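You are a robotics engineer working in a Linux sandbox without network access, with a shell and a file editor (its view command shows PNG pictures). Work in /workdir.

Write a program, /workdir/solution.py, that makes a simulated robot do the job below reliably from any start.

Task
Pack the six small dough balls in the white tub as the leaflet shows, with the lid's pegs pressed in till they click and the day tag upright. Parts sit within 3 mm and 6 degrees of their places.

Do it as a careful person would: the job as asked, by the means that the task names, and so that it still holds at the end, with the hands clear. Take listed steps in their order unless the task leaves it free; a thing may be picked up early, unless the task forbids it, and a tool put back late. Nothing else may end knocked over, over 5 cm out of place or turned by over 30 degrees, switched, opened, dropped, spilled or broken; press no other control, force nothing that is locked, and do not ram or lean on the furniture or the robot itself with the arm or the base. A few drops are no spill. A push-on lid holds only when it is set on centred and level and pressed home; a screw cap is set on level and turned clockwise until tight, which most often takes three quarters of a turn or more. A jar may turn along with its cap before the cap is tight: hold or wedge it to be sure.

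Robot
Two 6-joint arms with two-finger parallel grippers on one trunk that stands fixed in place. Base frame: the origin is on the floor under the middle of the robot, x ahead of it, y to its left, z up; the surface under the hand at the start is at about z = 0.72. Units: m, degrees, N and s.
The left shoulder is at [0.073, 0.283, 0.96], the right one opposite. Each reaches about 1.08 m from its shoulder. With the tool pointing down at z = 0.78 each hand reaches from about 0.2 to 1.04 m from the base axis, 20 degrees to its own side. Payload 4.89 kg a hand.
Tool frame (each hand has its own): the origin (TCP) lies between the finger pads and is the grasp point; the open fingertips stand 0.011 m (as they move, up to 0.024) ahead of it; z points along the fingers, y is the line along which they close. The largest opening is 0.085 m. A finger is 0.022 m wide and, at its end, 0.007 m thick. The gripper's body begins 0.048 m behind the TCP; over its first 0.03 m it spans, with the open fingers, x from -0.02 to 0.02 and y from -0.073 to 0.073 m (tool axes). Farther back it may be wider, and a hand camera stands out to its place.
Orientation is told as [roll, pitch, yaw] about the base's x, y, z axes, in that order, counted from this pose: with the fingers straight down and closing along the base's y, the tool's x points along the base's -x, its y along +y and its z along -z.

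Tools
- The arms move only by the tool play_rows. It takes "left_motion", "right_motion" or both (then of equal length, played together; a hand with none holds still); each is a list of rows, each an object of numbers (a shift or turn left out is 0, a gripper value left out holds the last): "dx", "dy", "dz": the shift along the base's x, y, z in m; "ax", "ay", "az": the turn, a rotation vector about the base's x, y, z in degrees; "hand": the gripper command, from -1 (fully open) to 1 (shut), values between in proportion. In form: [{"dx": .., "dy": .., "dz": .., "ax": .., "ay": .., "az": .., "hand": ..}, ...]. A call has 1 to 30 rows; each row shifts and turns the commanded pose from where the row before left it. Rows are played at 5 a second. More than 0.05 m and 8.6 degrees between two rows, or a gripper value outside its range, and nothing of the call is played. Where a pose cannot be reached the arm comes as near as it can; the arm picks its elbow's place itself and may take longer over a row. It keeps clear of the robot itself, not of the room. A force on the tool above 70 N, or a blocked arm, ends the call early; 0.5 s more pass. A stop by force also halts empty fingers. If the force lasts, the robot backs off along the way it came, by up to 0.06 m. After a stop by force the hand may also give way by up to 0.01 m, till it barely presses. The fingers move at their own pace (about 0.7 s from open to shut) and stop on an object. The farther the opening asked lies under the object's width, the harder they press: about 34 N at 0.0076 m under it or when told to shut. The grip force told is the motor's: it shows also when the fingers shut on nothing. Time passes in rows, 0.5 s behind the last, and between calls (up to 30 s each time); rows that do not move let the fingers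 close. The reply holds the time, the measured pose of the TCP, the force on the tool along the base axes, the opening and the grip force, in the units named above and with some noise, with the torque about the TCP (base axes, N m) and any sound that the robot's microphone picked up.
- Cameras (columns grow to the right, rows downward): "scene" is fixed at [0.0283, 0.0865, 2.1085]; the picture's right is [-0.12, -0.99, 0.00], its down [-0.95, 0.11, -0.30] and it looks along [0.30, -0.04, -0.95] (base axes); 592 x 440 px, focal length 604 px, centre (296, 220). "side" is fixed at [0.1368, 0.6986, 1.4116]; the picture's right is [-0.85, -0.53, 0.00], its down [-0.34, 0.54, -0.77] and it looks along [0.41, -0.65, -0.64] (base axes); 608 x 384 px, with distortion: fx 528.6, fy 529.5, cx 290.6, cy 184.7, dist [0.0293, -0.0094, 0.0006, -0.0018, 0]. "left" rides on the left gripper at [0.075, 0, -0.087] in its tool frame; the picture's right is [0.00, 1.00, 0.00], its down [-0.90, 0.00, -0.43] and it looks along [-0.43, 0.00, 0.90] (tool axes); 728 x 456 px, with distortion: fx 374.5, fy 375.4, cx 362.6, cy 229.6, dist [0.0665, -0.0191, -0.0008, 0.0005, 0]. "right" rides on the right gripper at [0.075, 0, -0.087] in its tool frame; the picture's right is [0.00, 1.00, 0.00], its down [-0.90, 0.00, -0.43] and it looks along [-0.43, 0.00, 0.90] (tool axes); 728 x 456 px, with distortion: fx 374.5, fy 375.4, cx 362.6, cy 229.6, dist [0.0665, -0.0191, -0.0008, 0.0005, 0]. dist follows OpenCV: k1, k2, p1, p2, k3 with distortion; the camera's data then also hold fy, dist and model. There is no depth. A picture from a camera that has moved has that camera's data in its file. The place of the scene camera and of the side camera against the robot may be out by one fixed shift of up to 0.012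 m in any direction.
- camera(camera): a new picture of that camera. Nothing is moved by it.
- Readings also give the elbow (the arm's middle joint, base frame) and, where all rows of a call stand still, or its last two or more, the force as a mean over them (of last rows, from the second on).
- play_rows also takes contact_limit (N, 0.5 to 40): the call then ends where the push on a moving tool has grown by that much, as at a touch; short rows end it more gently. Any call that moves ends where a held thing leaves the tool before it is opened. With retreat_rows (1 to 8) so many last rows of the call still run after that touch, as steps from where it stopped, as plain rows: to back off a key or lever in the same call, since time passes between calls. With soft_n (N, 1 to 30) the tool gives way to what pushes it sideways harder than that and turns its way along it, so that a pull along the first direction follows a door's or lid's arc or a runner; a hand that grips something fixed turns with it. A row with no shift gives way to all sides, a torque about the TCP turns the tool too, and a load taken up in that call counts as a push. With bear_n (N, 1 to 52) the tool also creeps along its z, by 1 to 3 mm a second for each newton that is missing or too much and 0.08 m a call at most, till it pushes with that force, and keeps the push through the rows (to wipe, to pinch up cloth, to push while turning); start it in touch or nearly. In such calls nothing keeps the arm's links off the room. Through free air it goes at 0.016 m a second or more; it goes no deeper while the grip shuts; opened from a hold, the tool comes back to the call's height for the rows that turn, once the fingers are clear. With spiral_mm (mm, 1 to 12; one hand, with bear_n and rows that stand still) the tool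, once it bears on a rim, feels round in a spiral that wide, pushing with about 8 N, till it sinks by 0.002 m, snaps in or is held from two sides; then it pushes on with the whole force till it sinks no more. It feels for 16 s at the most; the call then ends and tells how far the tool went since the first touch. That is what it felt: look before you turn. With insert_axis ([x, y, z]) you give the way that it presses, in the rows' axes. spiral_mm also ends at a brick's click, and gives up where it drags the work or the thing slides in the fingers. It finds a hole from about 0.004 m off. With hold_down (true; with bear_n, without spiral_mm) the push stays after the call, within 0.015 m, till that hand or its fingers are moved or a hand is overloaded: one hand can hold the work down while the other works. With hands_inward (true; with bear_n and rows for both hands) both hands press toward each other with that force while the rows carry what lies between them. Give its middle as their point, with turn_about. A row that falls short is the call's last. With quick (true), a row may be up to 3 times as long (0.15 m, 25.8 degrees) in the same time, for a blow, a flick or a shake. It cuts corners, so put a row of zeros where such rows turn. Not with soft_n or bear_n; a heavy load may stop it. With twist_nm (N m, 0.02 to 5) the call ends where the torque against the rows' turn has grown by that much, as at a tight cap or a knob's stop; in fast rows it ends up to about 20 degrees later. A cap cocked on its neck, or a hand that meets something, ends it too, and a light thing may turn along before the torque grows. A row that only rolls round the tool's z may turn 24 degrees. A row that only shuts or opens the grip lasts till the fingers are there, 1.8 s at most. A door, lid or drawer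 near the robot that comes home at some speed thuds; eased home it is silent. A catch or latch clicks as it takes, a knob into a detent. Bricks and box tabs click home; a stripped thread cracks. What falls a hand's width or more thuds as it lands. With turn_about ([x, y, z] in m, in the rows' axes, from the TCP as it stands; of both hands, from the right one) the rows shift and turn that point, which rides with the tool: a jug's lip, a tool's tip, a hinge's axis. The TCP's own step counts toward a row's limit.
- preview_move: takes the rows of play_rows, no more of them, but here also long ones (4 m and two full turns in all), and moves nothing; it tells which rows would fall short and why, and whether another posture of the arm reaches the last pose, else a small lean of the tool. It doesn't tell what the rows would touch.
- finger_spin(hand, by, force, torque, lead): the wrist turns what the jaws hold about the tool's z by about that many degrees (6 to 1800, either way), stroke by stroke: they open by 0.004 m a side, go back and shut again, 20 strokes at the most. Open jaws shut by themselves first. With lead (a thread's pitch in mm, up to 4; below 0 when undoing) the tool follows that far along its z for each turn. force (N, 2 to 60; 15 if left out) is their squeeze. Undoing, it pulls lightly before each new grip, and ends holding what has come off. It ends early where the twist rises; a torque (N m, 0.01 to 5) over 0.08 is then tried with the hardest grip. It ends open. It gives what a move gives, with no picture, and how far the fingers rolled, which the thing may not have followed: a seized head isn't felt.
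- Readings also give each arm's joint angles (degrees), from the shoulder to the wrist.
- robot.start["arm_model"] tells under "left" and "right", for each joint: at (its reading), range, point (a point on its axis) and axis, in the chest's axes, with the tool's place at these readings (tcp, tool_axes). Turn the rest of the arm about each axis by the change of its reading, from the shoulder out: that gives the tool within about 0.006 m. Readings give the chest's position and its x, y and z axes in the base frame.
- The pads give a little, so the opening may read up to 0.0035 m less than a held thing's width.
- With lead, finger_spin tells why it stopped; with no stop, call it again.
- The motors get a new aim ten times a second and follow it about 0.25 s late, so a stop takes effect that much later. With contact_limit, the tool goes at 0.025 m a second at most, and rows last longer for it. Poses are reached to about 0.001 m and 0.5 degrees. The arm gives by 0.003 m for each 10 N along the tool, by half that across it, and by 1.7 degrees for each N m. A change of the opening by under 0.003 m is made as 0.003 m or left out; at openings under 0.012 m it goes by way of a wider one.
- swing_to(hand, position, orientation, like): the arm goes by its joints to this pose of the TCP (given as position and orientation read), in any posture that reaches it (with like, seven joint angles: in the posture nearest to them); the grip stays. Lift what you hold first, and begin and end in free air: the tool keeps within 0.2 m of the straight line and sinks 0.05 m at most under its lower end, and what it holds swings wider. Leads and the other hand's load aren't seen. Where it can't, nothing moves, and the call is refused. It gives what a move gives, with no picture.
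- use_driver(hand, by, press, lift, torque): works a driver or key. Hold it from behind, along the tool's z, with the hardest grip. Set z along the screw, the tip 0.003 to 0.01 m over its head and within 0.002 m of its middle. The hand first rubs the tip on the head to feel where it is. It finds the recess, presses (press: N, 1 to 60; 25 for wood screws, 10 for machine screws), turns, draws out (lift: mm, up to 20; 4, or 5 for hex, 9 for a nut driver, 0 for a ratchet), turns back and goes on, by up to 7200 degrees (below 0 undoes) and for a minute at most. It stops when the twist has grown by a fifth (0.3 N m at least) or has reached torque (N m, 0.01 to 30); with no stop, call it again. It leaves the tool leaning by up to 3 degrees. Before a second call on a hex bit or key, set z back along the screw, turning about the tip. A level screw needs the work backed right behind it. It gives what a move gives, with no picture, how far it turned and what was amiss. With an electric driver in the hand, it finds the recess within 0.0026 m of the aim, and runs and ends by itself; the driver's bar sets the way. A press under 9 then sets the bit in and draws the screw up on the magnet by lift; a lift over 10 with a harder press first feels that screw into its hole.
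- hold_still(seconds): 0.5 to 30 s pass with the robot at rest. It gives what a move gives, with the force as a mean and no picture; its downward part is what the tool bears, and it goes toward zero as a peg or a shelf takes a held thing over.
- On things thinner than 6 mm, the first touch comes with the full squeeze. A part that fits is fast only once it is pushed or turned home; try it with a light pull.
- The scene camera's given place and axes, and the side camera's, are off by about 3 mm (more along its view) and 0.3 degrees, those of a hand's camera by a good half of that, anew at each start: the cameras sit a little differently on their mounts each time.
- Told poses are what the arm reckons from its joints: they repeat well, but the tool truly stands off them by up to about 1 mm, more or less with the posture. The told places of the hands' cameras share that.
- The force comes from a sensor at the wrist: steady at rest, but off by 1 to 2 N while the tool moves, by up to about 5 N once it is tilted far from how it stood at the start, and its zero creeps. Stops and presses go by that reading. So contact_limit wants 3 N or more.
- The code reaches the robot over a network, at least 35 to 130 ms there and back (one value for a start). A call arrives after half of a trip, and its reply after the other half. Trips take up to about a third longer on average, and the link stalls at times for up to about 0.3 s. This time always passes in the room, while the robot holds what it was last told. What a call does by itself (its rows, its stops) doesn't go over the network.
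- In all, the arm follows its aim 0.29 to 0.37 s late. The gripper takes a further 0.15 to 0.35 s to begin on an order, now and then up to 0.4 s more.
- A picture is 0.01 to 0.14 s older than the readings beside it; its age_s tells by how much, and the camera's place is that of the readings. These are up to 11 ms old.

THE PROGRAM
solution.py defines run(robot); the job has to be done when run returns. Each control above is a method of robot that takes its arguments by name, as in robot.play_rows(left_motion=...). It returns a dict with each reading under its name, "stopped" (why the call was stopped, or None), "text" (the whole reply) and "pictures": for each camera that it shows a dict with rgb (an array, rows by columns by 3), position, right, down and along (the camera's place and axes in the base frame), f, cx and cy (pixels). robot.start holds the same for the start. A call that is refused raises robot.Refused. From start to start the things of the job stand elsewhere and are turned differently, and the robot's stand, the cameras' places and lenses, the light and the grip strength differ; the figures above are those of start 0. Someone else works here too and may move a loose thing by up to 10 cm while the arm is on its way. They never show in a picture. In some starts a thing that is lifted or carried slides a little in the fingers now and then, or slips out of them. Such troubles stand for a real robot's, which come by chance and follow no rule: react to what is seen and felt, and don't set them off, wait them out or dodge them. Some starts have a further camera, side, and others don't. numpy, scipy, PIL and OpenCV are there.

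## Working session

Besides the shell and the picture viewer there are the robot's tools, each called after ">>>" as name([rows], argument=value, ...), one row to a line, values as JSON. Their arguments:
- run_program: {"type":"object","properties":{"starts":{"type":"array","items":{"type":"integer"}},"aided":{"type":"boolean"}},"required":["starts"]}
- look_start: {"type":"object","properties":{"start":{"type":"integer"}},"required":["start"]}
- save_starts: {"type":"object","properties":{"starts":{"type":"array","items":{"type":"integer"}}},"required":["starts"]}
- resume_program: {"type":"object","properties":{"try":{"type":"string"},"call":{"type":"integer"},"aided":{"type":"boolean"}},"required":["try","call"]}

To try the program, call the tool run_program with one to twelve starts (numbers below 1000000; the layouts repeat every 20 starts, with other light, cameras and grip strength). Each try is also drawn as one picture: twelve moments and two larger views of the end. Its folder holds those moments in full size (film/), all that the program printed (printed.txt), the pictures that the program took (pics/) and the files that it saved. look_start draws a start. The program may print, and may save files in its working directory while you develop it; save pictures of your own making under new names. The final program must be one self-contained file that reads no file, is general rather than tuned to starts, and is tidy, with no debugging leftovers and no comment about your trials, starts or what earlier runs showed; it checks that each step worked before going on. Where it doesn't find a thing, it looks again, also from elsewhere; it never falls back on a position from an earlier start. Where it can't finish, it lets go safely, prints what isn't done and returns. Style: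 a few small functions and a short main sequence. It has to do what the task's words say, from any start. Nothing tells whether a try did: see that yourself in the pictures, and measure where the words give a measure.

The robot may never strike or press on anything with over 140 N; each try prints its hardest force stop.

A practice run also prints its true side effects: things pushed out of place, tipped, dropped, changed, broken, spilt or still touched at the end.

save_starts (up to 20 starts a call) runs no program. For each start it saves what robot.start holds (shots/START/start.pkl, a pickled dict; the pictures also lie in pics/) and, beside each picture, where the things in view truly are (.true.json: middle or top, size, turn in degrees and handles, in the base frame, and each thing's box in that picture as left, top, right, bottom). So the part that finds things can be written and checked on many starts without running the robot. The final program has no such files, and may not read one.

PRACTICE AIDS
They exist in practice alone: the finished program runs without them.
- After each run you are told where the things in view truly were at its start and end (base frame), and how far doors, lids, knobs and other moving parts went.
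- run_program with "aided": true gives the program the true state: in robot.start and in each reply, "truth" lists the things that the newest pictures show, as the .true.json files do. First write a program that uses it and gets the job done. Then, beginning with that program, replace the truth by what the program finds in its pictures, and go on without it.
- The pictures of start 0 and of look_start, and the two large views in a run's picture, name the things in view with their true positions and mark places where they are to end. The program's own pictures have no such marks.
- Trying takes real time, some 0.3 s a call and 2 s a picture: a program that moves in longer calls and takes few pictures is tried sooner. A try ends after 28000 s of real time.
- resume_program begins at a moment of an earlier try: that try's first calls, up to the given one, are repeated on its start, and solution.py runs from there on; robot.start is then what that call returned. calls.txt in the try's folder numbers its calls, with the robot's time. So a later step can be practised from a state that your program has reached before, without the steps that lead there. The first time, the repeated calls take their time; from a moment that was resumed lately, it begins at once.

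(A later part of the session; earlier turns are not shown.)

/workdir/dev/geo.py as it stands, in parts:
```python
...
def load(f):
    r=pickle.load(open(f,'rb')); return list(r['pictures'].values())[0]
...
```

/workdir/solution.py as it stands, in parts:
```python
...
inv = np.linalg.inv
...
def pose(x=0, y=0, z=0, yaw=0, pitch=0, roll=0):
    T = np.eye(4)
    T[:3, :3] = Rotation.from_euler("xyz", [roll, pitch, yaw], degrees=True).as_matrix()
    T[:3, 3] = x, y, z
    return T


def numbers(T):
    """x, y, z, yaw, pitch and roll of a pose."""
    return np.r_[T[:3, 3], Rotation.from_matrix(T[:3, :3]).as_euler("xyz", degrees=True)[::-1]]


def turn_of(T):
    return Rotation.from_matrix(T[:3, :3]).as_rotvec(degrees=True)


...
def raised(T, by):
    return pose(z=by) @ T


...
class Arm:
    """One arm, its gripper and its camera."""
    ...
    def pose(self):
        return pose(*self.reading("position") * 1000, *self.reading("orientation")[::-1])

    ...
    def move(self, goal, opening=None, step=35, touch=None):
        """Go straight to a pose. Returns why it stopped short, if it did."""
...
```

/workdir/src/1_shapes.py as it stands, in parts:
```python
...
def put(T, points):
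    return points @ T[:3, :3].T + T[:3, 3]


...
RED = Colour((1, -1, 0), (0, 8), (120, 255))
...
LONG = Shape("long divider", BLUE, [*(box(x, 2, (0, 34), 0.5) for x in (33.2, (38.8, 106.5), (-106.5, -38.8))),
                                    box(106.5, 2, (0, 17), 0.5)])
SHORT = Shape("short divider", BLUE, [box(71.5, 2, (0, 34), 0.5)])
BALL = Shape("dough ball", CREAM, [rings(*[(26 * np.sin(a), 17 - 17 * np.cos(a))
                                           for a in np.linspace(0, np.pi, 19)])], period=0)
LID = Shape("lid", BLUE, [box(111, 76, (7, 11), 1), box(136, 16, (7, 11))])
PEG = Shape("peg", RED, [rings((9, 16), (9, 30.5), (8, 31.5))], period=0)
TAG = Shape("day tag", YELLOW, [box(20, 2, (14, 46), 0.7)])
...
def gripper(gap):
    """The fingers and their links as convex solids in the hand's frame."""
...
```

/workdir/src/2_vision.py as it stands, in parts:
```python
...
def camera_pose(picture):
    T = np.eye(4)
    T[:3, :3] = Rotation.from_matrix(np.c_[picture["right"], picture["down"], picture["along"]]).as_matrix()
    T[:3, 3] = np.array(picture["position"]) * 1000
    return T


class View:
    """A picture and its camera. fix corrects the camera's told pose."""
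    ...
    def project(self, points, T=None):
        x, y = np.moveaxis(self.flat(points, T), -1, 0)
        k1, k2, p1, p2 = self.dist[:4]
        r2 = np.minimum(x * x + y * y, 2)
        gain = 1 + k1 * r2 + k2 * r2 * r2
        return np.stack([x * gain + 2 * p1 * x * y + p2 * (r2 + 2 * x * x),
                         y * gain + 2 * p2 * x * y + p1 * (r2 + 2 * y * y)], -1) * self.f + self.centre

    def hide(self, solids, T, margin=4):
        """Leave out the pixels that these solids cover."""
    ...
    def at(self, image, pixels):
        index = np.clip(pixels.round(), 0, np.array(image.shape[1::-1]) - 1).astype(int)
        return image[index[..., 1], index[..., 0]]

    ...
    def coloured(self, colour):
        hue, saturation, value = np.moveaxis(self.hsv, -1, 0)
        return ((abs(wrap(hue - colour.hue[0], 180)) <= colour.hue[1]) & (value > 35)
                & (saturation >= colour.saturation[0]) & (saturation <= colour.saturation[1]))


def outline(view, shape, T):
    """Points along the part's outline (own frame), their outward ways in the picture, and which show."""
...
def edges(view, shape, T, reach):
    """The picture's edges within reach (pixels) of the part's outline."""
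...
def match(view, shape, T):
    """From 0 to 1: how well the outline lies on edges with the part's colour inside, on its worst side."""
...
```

```bash
cd /workdir; cat src/[1-3]*.py > solution.py; cat >> solution.py <<'E'
def run(robot):
    R,L=Arm(robot,'right'),Arm(robot,'left')
    for a,s in((R,-1),(L,1)):
        a.move(raised(a.aim,max(0,1030-a.aim[2,3]))); a.move(pose(480,s*520,1030))
    R.move(pose(400,-300,900))
    def pv(arm,G):
        a,b=numbers(arm.aim),numbers(G); path=[pose(*p) for p in np.linspace(a,b,5)]
        rows=[dict(zip(("dx", "dy", "dz", "ax", "ay", "az"),np.r_[(Q - P)[:3, 3] / 1000, turn_of(Q @ inv(P))].tolist())) for P, Q in zip(path, path[1:])]
        return robot.preview_move(**{arm.side+'_motion':rows})
    r=pv(R,pose(281,-300,775,4)); print(r)
    r=pv(R,pose(381,-300,775,4)); print(r); ok=r['text']
    for yaw in (0,45,90,-45,-90,165,-165):
        print('yaw',yaw)
        for x in (200,230,260,290,320):
            print(x,''.join('.' if pv(R,pose(x,y,765,yaw))['text'][:25]==ok[:25] else '#' for y in (-420,-360,-300,-240,-180,-100,-40,60)))
    R.move(pose(281,-300,850,4)); R.move(pose(281,-300,800,4)); print(R.reply['text'][:300]); print(R.reply['text'][-700:])
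    R.move(pose(381,-300,850,4)); print(numbers(R.pose))
E
```

```text
(no output)
```

>>> run_program(starts=[0])

```text
start 0: the program ran to its end; ended at 34 s after 290 calls; force stops 0; side effects: none; picture: runs/006_start0/film.png
truly, at the start (base frame, m): white dough tub middle [0.534, -0.037, 0.746], turned -93.0 degrees; long divider middle [0.393, -0.035, 0.743], turned -91.0 degrees; short divider middle [0.357, -0.034, 0.743], turned -91.0 degrees; short divider middle [0.321, -0.034, 0.743], turned -91.0 degrees; small dough ball middle [0.374, 0.264, 0.741], turned 86.0 degrees; small dough ball middle [0.369, 0.184, 0.741], turned 136.0 degrees; small dough ball middle [0.454, 0.258, 0.741], turned -174.0 degrees; small dough ball middle [0.449, 0.178, 0.741], turned -124.0 degrees; small dough ball middle [0.534, 0.253, 0.741], turned -74.0 degrees; small dough ball middle [0.528, 0.173, 0.741], turned -24.0 degrees; blue tub lid middle [0.48, -0.286, 0.736], turned -2.0 degrees; yellow day tag middle [0.286, -0.299, 0.748], turned -86.0 degrees; red locking peg middle [0.279, -0.202, 0.741], turned 94.0 degrees; red locking peg middle [0.282, -0.245, 0.741], turned 94.0 degrees; leaflet middle [0.783, -0.092, 0.841], turned -87.0 degrees; brown takeaway box lid flap middle [0.54, -0.437, 0.721], turned to 0.0 degrees (shut 90.0, open 0.0)
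truly, at the end (base frame, m): white dough tub middle [0.534, -0.037, 0.746], turned -93.0 degrees; long divider middle [0.393, -0.035, 0.743], turned -91.0 degrees; short divider middle [0.357, -0.034, 0.743], turned -91.0 degrees; short divider middle [0.321, -0.034, 0.743], turned -91.0 degrees; small dough ball middle [0.374, 0.264, 0.741], turned 86.0 degrees; small dough ball middle [0.369, 0.184, 0.741], turned 136.0 degrees; small dough ball middle [0.454, 0.258, 0.741], turned -174.0 degrees; small dough ball middle [0.449, 0.178, 0.741], turned -124.0 degrees; small dough ball middle [0.534, 0.253, 0.741], turned -74.0 degrees; small dough ball middle [0.528, 0.173, 0.741], turned -24.0 degrees; blue tub lid middle [0.48, -0.286, 0.736], turned -2.0 degrees; yellow day tag middle [0.286, -0.299, 0.748], turned -86.0 degrees; red locking peg middle [0.279, -0.202, 0.741], turned 94.0 degrees; red locking peg middle [0.282, -0.245, 0.741], turned 94.0 degrees; peg holder middle [0.283, -0.257, 0.729], turned -86.0 degrees; brown takeaway box lid flap middle [0.54, -0.437, 0.721], turned to 0.0 degrees (shut 90.0, open 0.0)
truly, parts that move: brown takeaway box lid flap turns from 90 (shut) to 0 (open) degrees: 0 at the start, 0 to 0 on the way, 0 at the end; brown takeaway box left lid wing turns from 90 (shut) to 0 (open) degrees: 0 at the start, 0 to 0 on the way, 0 at the end; brown takeaway box lid turns from 90 (shut) to 0 (open) degrees: 0 at the start, 0 to 0 on the way, 0 at the end
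{'stopped': None, 'text': "right hand would fall short: row 4 (row 4: the arm would meet the robot's body; short by 0.026 m and 1.0 degrees; no clear posture reaches the last pose from here; it does with the tool turned by [-15.0, -1.0, 0.0] degrees about the base axes)", 'right hand would fall short': "row 4 (row 4: the arm would meet the robot's body; short by 0.026 m and 1.0 degrees; no clear posture reaches the last pose from here; it does with the tool turned by [-15.0, -1.0, 0.0] degrees about the base axes)", 'pictures': {}}
{'stopped': None, 'text': 'every row is in reach', 'every row is in reach': '', 'pictures': {}}
yaw 0
200 ####....
230 ####....
260 ####....
290 ###.....
320 ##......
yaw 45
200 ########
230 ####....
260 ####....
290 ###.....
320 ##......
yaw 90
200 ########
230 ########
260 ####....
290 ###.....
320 ##......
yaw -45
200 ########
230 ####....
260 ####....
290 ###.....
320 ##......
yaw -90
200 ########
230 ########
260 ####....
290 ###.....
320 ##......
yaw 165
200 ####....
230 ####....
260 ####....
290 ###.....
320 ##......
yaw -165
200 ########
230 ########
260 ########
290 ###.####
320 ##..####
clock: 32.0
left_position: [0.4797, 0.5195, 1.0297]
left_orientation: [0.0, 0.0, 0.0]
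left_force: [0.9, 0.3, 0.2]
left_moment: [-0.04, 0.12, 0.01]
left_finger_gap: 0.0853
left_grip_force: 0.1
left_joint angles: [-31.4, -9.0, 0.0, 115.0, 106.0, 90.0, -31.4]
left_elbow: [0.007, 0.379, 1.3799]
right_po
angles: [-31.4, -9.0, 0.0, 115.0, 106.0, 90.0, -31.4]
left_elbow: [0.007, 0.379, 1.3799]
right_position: [0.2807, -0.2999, 0.8218]
right_orientation: [0.1, -0.1, 3.7]
right_force: [-0.4, -0.1, 0.2]
right_moment: [0.01, -0.05, 0.02]
right_finger_gap: 0.0853
right_grip_force: 0.0
right_joint angles: [-3.9, -20.1, 0.0, 159.0, 139.0, 89.9, -7.6]
right_elbow: [-0.0849, -0.4031, 1.359]
right hand out of reach, approached as far as the arm can: row 2 (row 2: the arm would meet the robot's body; short by 0.022 m and 0.0 degrees)
right joints allow a turn about the tool's z of: [180.0, -160.0]
chest position: [-0.0, -0.0001, 0.96]
chest axes: [[1.0, 0.0, 0.0001], [0.0, 1.0, 0.0], [-0.0001, 0.0, 1.0]]
[ 3.80400000e+02 -2.99500000e+02  8.72300000e+02  4.20000000e+00
  1.27222187e-14  1.00000000e-01]
```

```bash
cd /workdir; head -50 runs/006_start0/printed.txt | cut -c1-900
```

```text
{'stopped': None, 'text': "right hand would fall short: row 4 (row 4: the arm would meet the robot's body; short by 0.026 m and 1.0 degrees; no clear posture reaches the last pose from here; it does with the tool turned by [-15.0, -1.0, 0.0] degrees about the base axes)", 'right hand would fall short': "row 4 (row 4: the arm would meet the robot's body; short by 0.026 m and 1.0 degrees; no clear posture reaches the last pose from here; it does with the tool turned by [-15.0, -1.0, 0.0] degrees about the base axes)", 'pictures': {}}
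{'stopped': None, 'text': 'every row is in reach', 'every row is in reach': '', 'pictures': {}}
yaw 0
200 ####....
230 ####....
260 ####....
290 ###.....
320 ##......
yaw 45
200 ########
230 ####....
260 ####....
290 ###.....
320 ##......
yaw 90
200 ########
230 ########
260 ####....
290 ###.....
320 ##......
yaw -45
200 ########
230 ####....
260 ####....
290 ###.....
320 ##......
yaw -90
200 ########
230 ########
260 ####....
290 ###.....
320 ##......
yaw 165
200 ####....
230 ####....
260 ####....
290 ###.....
320 ##......
yaw -165
200 ########
230 ########
260 ########
290 ###.####
320 ##..####
clock: 32.0
left_position: [0.4797, 0.5195, 1.0297]
left_orientation: [0.0, 0.0, 0.0]
left_force: [0.9, 0.3, 0.2]
left_moment: [-0.04, 0.12, 0.01]
left_finger_gap: 0.0853
```

```bash
cd /workdir; cat > dev/tools.py <<'E'
import glob,json,pickle,sys,os
for f in sorted(glob.glob('/workdir/src/[12]_*.py')): exec(open(f).read())
np.set_printoptions(suppress=True,precision=2,linewidth=200)
def pic(f):
    p=json.load(open(f[:-4]+'.json')); p['rgb']=cv2.imread(f)[:,:,::-1]; return p
def handview(f,fix=np.eye(4),gap=85,mount=None):
    v=View(pic(f),fix)
    if mount is None:
        d=pickle.load(open('/workdir/shots/%d/start.pkl'%(int(f.split('_start')[1].split('/')[0])%20),'rb')); s='left' if 'left' in f else 'right'
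        mount=inv(pose(*np.array(d[s+'_position'])*1000,*d[s+'_orientation'][::-1]))@camera_pose(d['pictures'][s])
    v.hand=v.told@inv(mount); v.hide(gripper(gap),v.hand,margin=4); return v
def draw(v,items,sc=1.3,crop=None,label=''):
    im=cv2.resize(v.rgb[:,:,::-1],None,fx=sc,fy=sc,interpolation=cv2.INTER_CUBIC)
    cs,_=cv2.findContours(cv2.resize(v.blind,None,fx=sc,fy=sc),cv2.RETR_LIST,cv2.CHAIN_APPROX_SIMPLE); cv2.drawContours(im,cs,-1,(255,0,255),1)
    allp=[]
    for sh,T in items:
        P,n,shown=outline(v,sh,T); uv=(v.project(put(T,P[shown]))+.5)*sc; allp.append(uv)
        for u in uv: cv2.circle(im,tuple(u.astype(int)),1,(0,0,255) if sh.colour is not RED else (255,255,0),-1)
        e=edges(v,sh,T,2.5); ins=v.at(v.coloured(sh.colour),e.pixels-1.5*e.ways)
        for u,i in zip((e.pixels+.5)*sc,ins): cv2.circle(im,tuple(u.astype(int)),1,(0,255,0) if i else (0,255,255),-1)
    if crop:
        c=np.vstack(allp); c=(c.min(0)+c.max(0))/2 if len(c) else np.array(im.shape[1::-1])/2
        x,y=np.clip(c-np.array(crop)/2,0,np.maximum(np.array(im.shape[1::-1])-crop,0)).astype(int); im=im[y:y+crop[1],x:x+crop[0]]
    if v.rgb.shape[1]==728: im=im[::-1,::-1]
    im=np.ascontiguousarray(im); cv2.putText(im,label,(4,14),0,.5,(0,255,255),1); return im
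def tile(ims,W=1800,out='/workdir/pics/a.png'):
    rows=[[]]
    for i in ims:
        if sum(j.shape[1] for j in rows[-1])+i.shape[1]>W: rows.append([])
        rows[-1].append(i)
    o=[]
    for r in rows:
        h=max(i.shape[0] for i in r); R=np.hstack([np.pad(i,((0,h-i.shape[0]),(0,0),(0,0))) for i in r]); o.append(np.pad(R,((0,3),(0,W-R.shape[1]),(0,0))))
    cv2.imwrite(out,np.vstack(o))
E
cat > dev/t2.py <<'E'
from tools import *
d='/workdir/runs/005_start0/pics/'; FR=pose(0.13,1.56,0.29,-0.23,0.12,-0.12); FL=pose(2.28,-0.57,0.14,-0.15,-0.19,-0.1)
ims=[]
def one(n,gap,sh,T,held=False,sc=1.5):
    f=glob.glob(d+'%03d_*.png'%n)[0]; v=handview(f,FL if 'left' in f else FR,gap)
    if held: T=v.hand@T
    ims.append(draw(v,[(sh,T)],sc,(600,430),f'{n} {match(v,sh,T):.2f}'))
one(23,85,LONG,pose(392.7,-34.2,726,-90.6),sc=1.3)
one(33,4,LONG,pose(-.44,0,-38.8),True)
one(55,4,SHORT,pose(20.9,0,-38.4),True)
one(116,46,BALL,pose(.5,0,-33.1),True)
one(104,66,BALL,pose(448.4,178.8,724))
one(242,16,LID,pose(.9,0,-38.8),True,.8)
one(265,18,PEG,pose(-.4,0,-43.6),True,2.5)
one(306,85,TAG,pose(285.4,-298.2,725,-85.7),sc=2.5)
one(254,32,PEG,pose(278.2,-201.6,725),sc=2.5)
tile(ims)
E
python dev/t2.py
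```

```text
(no output)
```

View /workdir/pics/a.png

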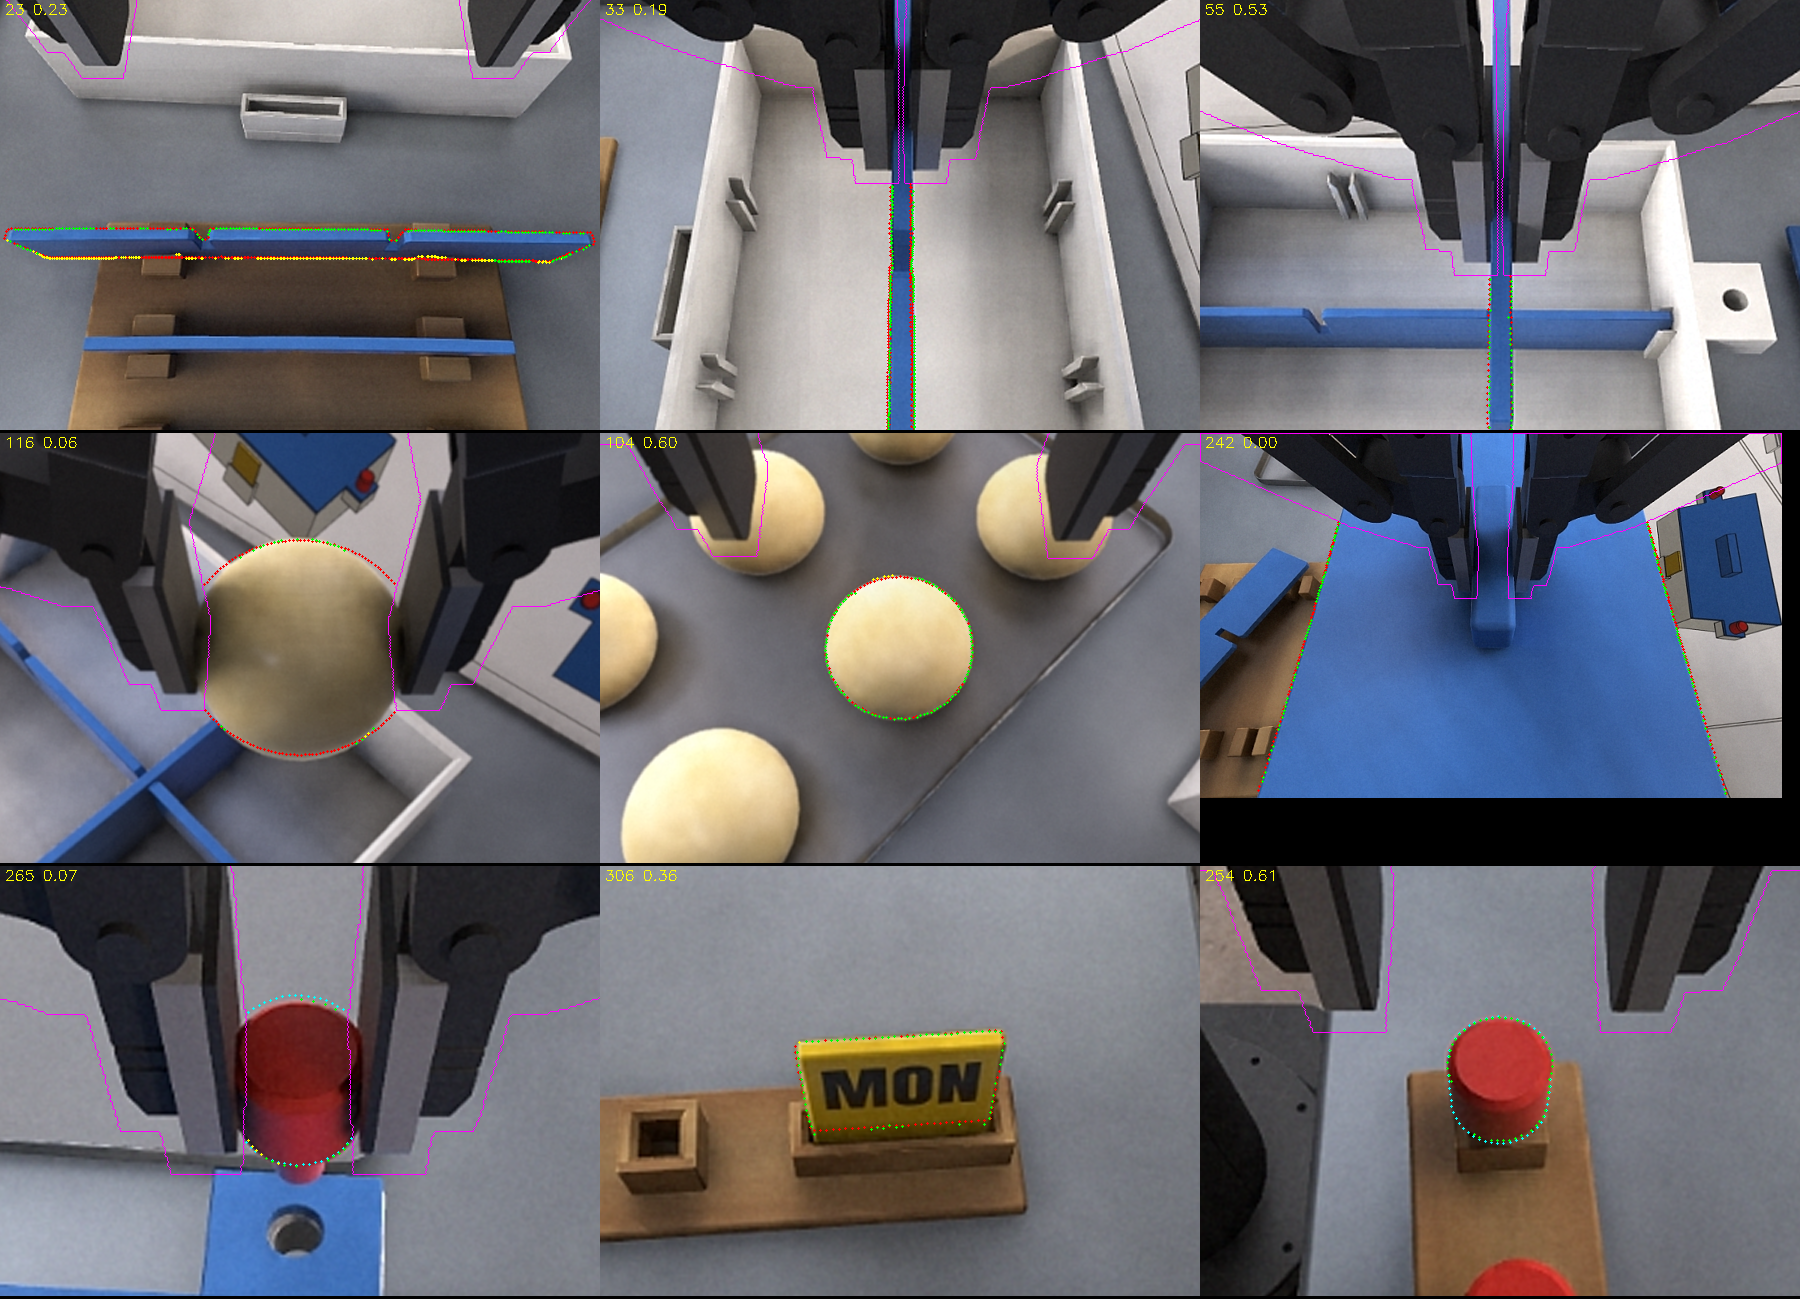

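```bash
cd /workdir; ls; ls runs dev src; cat src/1_shapes.py src/2_vision.py
```

```text
dev
pics
runs
shots
show.py
show2.py
solution.py
src
start0
dev:
base.py
c1.pkl
c1.py
c2.py
c3.py
geo.py
mont.py
t1.py
t2.py
tools.py
v0.py

runs:
002_start0
003_start0
004_start0
005_start0
006_start0

src:
1_shapes.py
2_vision.py
3_arm.py
4_job.py
"""Pack the dough tub as its leaflet shows: dividers, balls, lid, pegs, day tag.

Lengths are in mm and angles in degrees; a pose is a 4 x 4 matrix in the base frame.
A hand's frame has its origin at the TCP, the fingers along -z, closing along y, and
the camera on its -x side. A part's frame has its origin under its middle, x along it.
"""
import itertools
from collections import namedtuple

import cv2
import numpy as np
from scipy.ndimage import map_coordinates
from scipy.optimize import least_squares
from scipy.spatial.transform import Rotation

TABLE = 720.0
X, Y, Z, YAW, PITCH, ROLL = range(6)
inv = np.linalg.inv
norm = np.linalg.norm


class Failed(Exception):
    """A step could not be done."""


# ---------------------------------------------------------------- geometry

def pose(x=0, y=0, z=0, yaw=0, pitch=0, roll=0):
    T = np.eye(4)
    T[:3, :3] = Rotation.from_euler("xyz", [roll, pitch, yaw], degrees=True).as_matrix()
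    T[:3, 3] = x, y, z
    return T


def numbers(T):
    """x, y, z, yaw, pitch and roll of a pose."""
    return np.r_[T[:3, 3], Rotation.from_matrix(T[:3, :3]).as_euler("xyz", degrees=True)[::-1]]


def turn_of(T):
    return Rotation.from_matrix(T[:3, :3]).as_rotvec(degrees=True)


def put(T, points):
    return points @ T[:3, :3].T + T[:3, 3]


def raised(T, by):
    return pose(z=by) @ T


def apart(A, B):
    """Level distance between two poses."""
    return norm(A[:2, 3] - B[:2, 3])


def wrap(angle, period=360):
    return (angle + period / 2) % period - period / 2


def box(x, y, z, bevel=0):
    """Corner points of a box; each side is a (from, to) pair or a half width."""
    sides = [s if isinstance(s, tuple) else (-s, s) for s in (x, y, z)]
    corners = np.array(list(itertools.product(*[(a + bevel, b - bevel) for a, b in sides])), float)
    ways = np.array([w for w in itertools.product((-1, 0, 1), repeat=3) if any(w)])
    return np.unique((corners[:, None] + bevel * ways / norm(ways, axis=1)[:, None]).reshape(-1, 3), axis=0)


def rings(*radius_height, x=0):
    """Points of a body that is round about an upright axis."""
    a = np.linspace(0, 2 * np.pi, 36, endpoint=False)
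    return np.vstack([np.c_[x + r * np.cos(a), r * np.sin(a), np.full(36, z)] for r, z in radius_height])


# ---------------------------------------------------------------- the parts

# weights: the mix of red, green and blue in which the part is brighter than what is round it.
Colour = namedtuple("Colour", "weights hue saturation")
WHITE = Colour((1 / 3, 1 / 3, 1 / 3), (0, 180), (0, 70))
BLUE = Colour((-1, 0, 1), (108, 14), (115, 255))
RED = Colour((1, -1, 0), (0, 8), (120, 255))
YELLOW = Colour((0, 1, -1), (25, 8), (150, 255))
CREAM = Colour((1, 0, -1), (21, 11), (35, 175))

# solids and holes: convex sets of points. period: the turn after which it looks the same.
Shape = namedtuple("Shape", "name colour solids holes period", defaults=((), 180))
POCKET_Y, HOLE_X = -88.3, 124
POCKET = Shape("tag pocket", WHITE, [box(23.4, (POCKET_Y - 5.6, POCKET_Y + 5.6), (25, 25))])
TUB = Shape("tub", WHITE, [box(111, 76, (52, 52)), box(136, 16, (52, 52)), *POCKET.solids],
            [rings((4.5, 52), x=x) for x in (-HOLE_X, HOLE_X)], 360)
LONG = Shape("long divider", BLUE, [*(box(x, 2, (0, 34), 0.5) for x in (33.2, (38.8, 106.5), (-106.5, -38.8))),
                                    box(106.5, 2, (0, 17), 0.5)])
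SHORT = Shape("short divider", BLUE, [box(71.5, 2, (0, 34), 0.5)])
BALL = Shape("dough ball", CREAM, [rings(*[(26 * np.sin(a), 17 - 17 * np.cos(a))
                                           for a in np.linspace(0, np.pi, 19)])], period=0)
LID = Shape("lid", BLUE, [box(111, 76, (7, 11), 1), box(136, 16, (7, 11))])
PEG = Shape("peg", RED, [rings((9, 16), (9, 30.5), (8, 31.5))], period=0)
TAG = Shape("day tag", YELLOW, [box(20, 2, (14, 46), 0.7)])


def fingertip(gap):
    """How far the fingertips stand ahead of the TCP at an opening."""
    return 24.4 - 13.4 * (gap / 85) ** 3


def gripper(gap):
    """The fingers and their links as convex solids in the hand's frame."""
    tip, h = -fingertip(gap), gap / 2
    solids = [box(11, (h, h + 7), (tip, tip + 38)), box(8, (h, h + 13), (tip + 6, tip + 38)),
              np.vstack([box(15, (h, h + 14), (tip + 39, tip + 39)),
                         box(12, (h + 32, h + 32), (tip + 44, tip + 44)), box(20, (6, 73), (60, 70))])]
    return solids + [s * (1, -1, 1) for s in solids]


# ---------------------------------------------------------------- seeing

def hull(flat):
    return cv2.convexHull(flat.astype(np.float32), returnPoints=False).ravel()


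def camera_pose(picture):
    T = np.eye(4)
    T[:3, :3] = Rotation.from_matrix(np.c_[picture["right"], picture["down"], picture["along"]]).as_matrix()
    T[:3, 3] = np.array(picture["position"]) * 1000
    return T


class View:
    """A picture and its camera. fix corrects the camera's told pose."""

    def __init__(self, picture, fix=np.eye(4)):
        self.rgb = np.ascontiguousarray(picture["rgb"])
        self.told = camera_pose(picture)
        self.T = self.told @ fix
        self.f = np.array([picture["f"], picture.get("fy", picture["f"])])
        self.centre = np.array([picture["cx"], picture["cy"]]) - 0.5
        self.dist = picture.get("dist", np.zeros(5))
        self.blind = np.zeros(self.rgb.shape[:2], np.uint8)
        self.hsv = cv2.cvtColor(cv2.GaussianBlur(self.rgb, (0, 0), 0.7), cv2.COLOR_RGB2HSV).astype(int)
        self.mixes = {}

    def flat(self, points, T=None):
        """Where points would show without the lens, at unit focal length."""
        T = self.T if T is None else T
        local = (points - T[:3, 3]) @ T[:3, :3]
        return local[..., :2] / np.maximum(local[..., 2:], 1)

    def project(self, points, T=None):
        x, y = np.moveaxis(self.flat(points, T), -1, 0)
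        k1, k2, p1, p2 = self.dist[:4]
        r2 = np.minimum(x * x + y * y, 2)
        gain = 1 + k1 * r2 + k2 * r2 * r2
        return np.stack([x * gain + 2 * p1 * x * y + p2 * (r2 + 2 * x * x),
                         y * gain + 2 * p2 * x * y + p1 * (r2 + 2 * y * y)], -1) * self.f + self.centre

    def hide(self, solids, T, margin=4):
        """Leave out the pixels that these solids cover."""
        mask = np.zeros_like(self.blind)
        for solid in solids:
            points = put(T, solid)
            points = points[hull(self.flat(points))]
            rim = np.linspace(points, np.roll(points, -1, 0), 8, axis=1).reshape(-1, 3)
            cv2.fillPoly(mask, [self.project(rim).round().astype(np.int32)], 1)
        self.blind |= cv2.dilate(mask, np.ones((2 * margin + 1,) * 2, np.uint8))

    def at(self, image, pixels):
        index = np.clip(pixels.round(), 0, np.array(image.shape[1::-1]) - 1).astype(int)
        return image[index[..., 1], index[..., 0]]

    def shows(self, pixels):
        inside = ((pixels > 3) & (pixels < np.array(self.blind.shape[::-1]) - 4)).all(-1)
        return inside & (self.at(self.blind, pixels) == 0)

    def mix(self, colour):
        if colour not in self.mixes:
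            mixed = self.rgb.astype(np.float32) @ np.float32(colour.weights)
            self.mixes[colour] = cv2.GaussianBlur(mixed, (0, 0), 0.7)
        return self.mixes[colour]

    def coloured(self, colour):
        hue, saturation, value = np.moveaxis(self.hsv, -1, 0)
        return ((abs(wrap(hue - colour.hue[0], 180)) <= colour.hue[1]) & (value > 35)
                & (saturation >= colour.saturation[0]) & (saturation <= colour.saturation[1]))


def outline(view, shape, T):
    """Points along the part's outline (own frame), their outward ways in the picture, and which show."""
    points, ways, bodies = [], [], []
    for number, solid in enumerate([*shape.solids, *shape.holes]):
        flat = view.flat(put(T, solid)) * view.f
        corners = hull(flat)
        solid, flat = solid[corners], flat[corners]
        side = np.roll(flat, -1, 0) - flat
        length = np.maximum(norm(side, axis=1), 1e-6)
        way = np.c_[side[:, 1], -side[:, 0]] / length[:, None]
        ends = np.cumsum(length)
        steps = np.linspace(0, ends[-1], int(np.clip(ends[-1] / 2.5, 16, 600)), endpoint=False)
        i = np.searchsorted(ends, steps, side="right")
        share = ((ends[i] - steps) / length[i])[:, None]
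        points.append(solid[i] * share + np.roll(solid, -1, 0)[i] * (1 - share))
        ways.append(way[i] if number < len(shape.solids) else -way[i])
        if number < len(shape.solids):
            bodies.append((way, (way * flat).sum(1)))
    outer = sum(len(p) for p in points[:len(bodies)])
    points, ways = np.vstack(points), np.vstack(ways)
    beside = view.flat(put(T, points)) * view.f + 1.5 * ways
    keep = ~np.any([(beside @ way.T < offset).all(1) for way, offset in bodies], axis=0)
    keep[outer:] = True
    return points[keep], ways[keep], view.shows(view.project(put(T, points[keep])))


Edges = namedtuple("Edges", "points ways pixels weight offset")


def edges(view, shape, T, reach):
    """The picture's edges within reach (pixels) of the part's outline."""
    points, ways, shown = outline(view, shape, T)
    points, ways = points[shown], ways[shown]
    pixels = view.project(put(T, points))
    steps = np.arange(-reach - 1, reach + 1.1, 0.5)
    lines = pixels[:, None] + steps[:, None] * ways[:, None]
    profile = map_coordinates(view.mix(shape.colour), [lines[..., 1], lines[..., 0]], order=1, mode="nearest")
    drop, steps = (profile[:, :-2] - profile[:, 2:]) * view.shows(lines)[:, 1:-1], steps[1:-1]
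    k = np.clip((drop * (1 - 0.4 * (steps / reach) ** 2)).argmax(1), 1, len(steps) - 2)
    before, peak, after = (drop[np.arange(len(k)), k + d] for d in (-1, 0, 1))
    offset = steps[k] + 0.25 * (before - after) / np.minimum(before - 2 * peak + after, -1e-3)
    ok = (peak > 4) & (peak >= np.maximum(before, after)) & (np.minimum(before, after) > 0)
    return Edges(points[ok], ways[ok], (pixels + offset[:, None] * ways)[ok],
                 np.minimum(peak[ok] / 15, 1), offset[ok])


def misfit(view, found, T, camera=None):
    return found.weight * ((view.project(put(T, found.points), camera) - found.pixels) * found.ways).sum(1)


def moved(T, free, by, frame=np.eye(4)):
    """T shifted and turned in the free directions of a frame that is given in T's own."""
    change = np.zeros(6)
    change[list(free)] = by
    return T @ frame @ pose(*change) @ inv(frame)


def fit(views, shape, T, free=None, reach=10, frame=np.eye(4)):
    """Lay the part's outline on the edges in the pictures."""
    free = free or ((X, Y, YAW) if shape.period else (X, Y))
    for r in [r for r in (24, 16, 10, 6, 4, 2.5, 2) if r <= reach]:
        found = [edges(view, shape, T, r) for view in views]

        def residuals(by):
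            trial = moved(T, free, by, frame)
            return np.concatenate([misfit(v, f, trial) for v, f in zip(views, found)] + [0.15 * by])

        best = least_squares(residuals, np.zeros(len(free)), loss="cauchy", f_scale=r / 3, max_nfev=20)
        T = moved(T, free, best.x, frame)
    return T


def match(view, shape, T):
    """From 0 to 1: how well the outline lies on edges with the part's colour inside, on its worst side."""
    points, ways, shown = outline(view, shape, T)
    found = edges(view, shape, T, 2.5)
    inside = view.at(view.coloured(shape.colour), found.pixels - 1.5 * found.ways)
    good = found.weight * inside * (abs(found.offset) < 1.5)
    middle, sides = put(T, shape.solids[0].mean(0)), []
    for axis in np.delete(T[:3, :3].T, abs(T[2, :3]).argmax(), 0):
        way = view.project(middle + axis) - view.project(middle)
        way /= norm(way)
        ends = [(np.maximum(found.ways @ w, 0) ** 4 @ good, (np.maximum(ways[shown] @ w, 0) ** 4).sum())
                for w in (way, -way)]
        sides += [hit / total for hit, total in ends if total > 1.5] or [0]
    return float(min(sides) + np.mean(sides)) / 2 if shown.mean() > 0.25 else 0.0


def likely_places(view, shape, rest, count):
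    """Poses, turned and shifted from the pose rest, where the part's plan stands out in the picture."""
    cell = 2.0
    solids = [put(rest, s) for s in shape.solids]
    level = solids[0][:, 2].mean()
    grid = np.stack(np.meshgrid(np.arange(130, 960, cell), np.arange(-600, 600, cell), [level], indexing="ij"), -1)[:, :, 0]
    pixels = view.project(grid).astype(np.float32)
    if shape.colour is WHITE:
        image = np.log(view.mix(WHITE) + 20)
        image = np.tanh(6 * (image - cv2.GaussianBlur(image, (0, 0), 3)))
    else:
        image = view.coloured(shape.colour).astype(np.float32)
    image = cv2.remap(image * (1 - view.blind), pixels[..., 0], pixels[..., 1], cv2.INTER_LINEAR)
    radius = max(norm(s[:, :2], axis=1).max() for s in solids)
    half = int(radius / cell) + 8
    round_ = not shape.period and rest[2, 2] > 0.9
    best, yaws = np.full(image.shape, -1.0), np.zeros(image.shape)
    for yaw in [0] if round_ else np.arange(-180, 0 if shape.period else 180, min(15, 300 / radius)):
        plan = np.zeros((2 * half + 1,) * 2, np.uint8)
        for solid in solids:
            flat = put(pose(yaw=yaw), solid)[:, 1::-1] / cell + half
            cv2.fillConvexPoly(plan, (flat[hull(flat)] * 16).astype(np.int32), 1, shift=4)
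        band = np.ones((5, 5), np.uint8)
        inner = plan - cv2.erode(plan, band)
        outer = cv2.dilate(plan, band, iterations=1 if shape.colour is WHITE else 3) - plan
        score = cv2.filter2D(image, -1, inner / inner.sum() - outer / outer.sum())
        yaws[score > best], best = yaw, np.maximum(score, best)
    places = []
    while len(places) < count and best.max() > 0.2:
        i, j = np.unravel_index(best.argmax(), best.shape)
        places.append(pose(*grid[i, j, :2], 0, yaws[i, j]) @ rest)
        best[norm(grid - grid[i, j], axis=-1) < 22] = 0
    return places


def calibrate(views, shape, T):
    """The hand camera's true seat (as a fix) and the part's pose, from views from several sides."""
    fix = np.eye(4)
    poses = [fit([view], shape, T, reach=16) for view in views]
    for _ in range(2):
        found = [edges(view, shape, P, 2.5) for view, P in zip(views, poses)]

        def residuals(by):
            fix, P = pose(*by[:6]), moved(T, (X, Y, YAW), by[6:])
            return np.concatenate([misfit(v, f, P, v.told @ fix) for v, f in zip(views, found)]
                                  + [by[:6] * (0.05, 0.05, 0.05, 0.5, 0.5, 0.5)] * 20)

        best = least_squares(residuals, np.zeros(9), loss="soft_l1", f_scale=0.4).x
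        fix, T = pose(*best[:6]), moved(T, (X, Y, YAW), best[6:])
        for view in views:
            view.T = view.told @ fix
        poses = [T] * len(views)
    return fix, T
```

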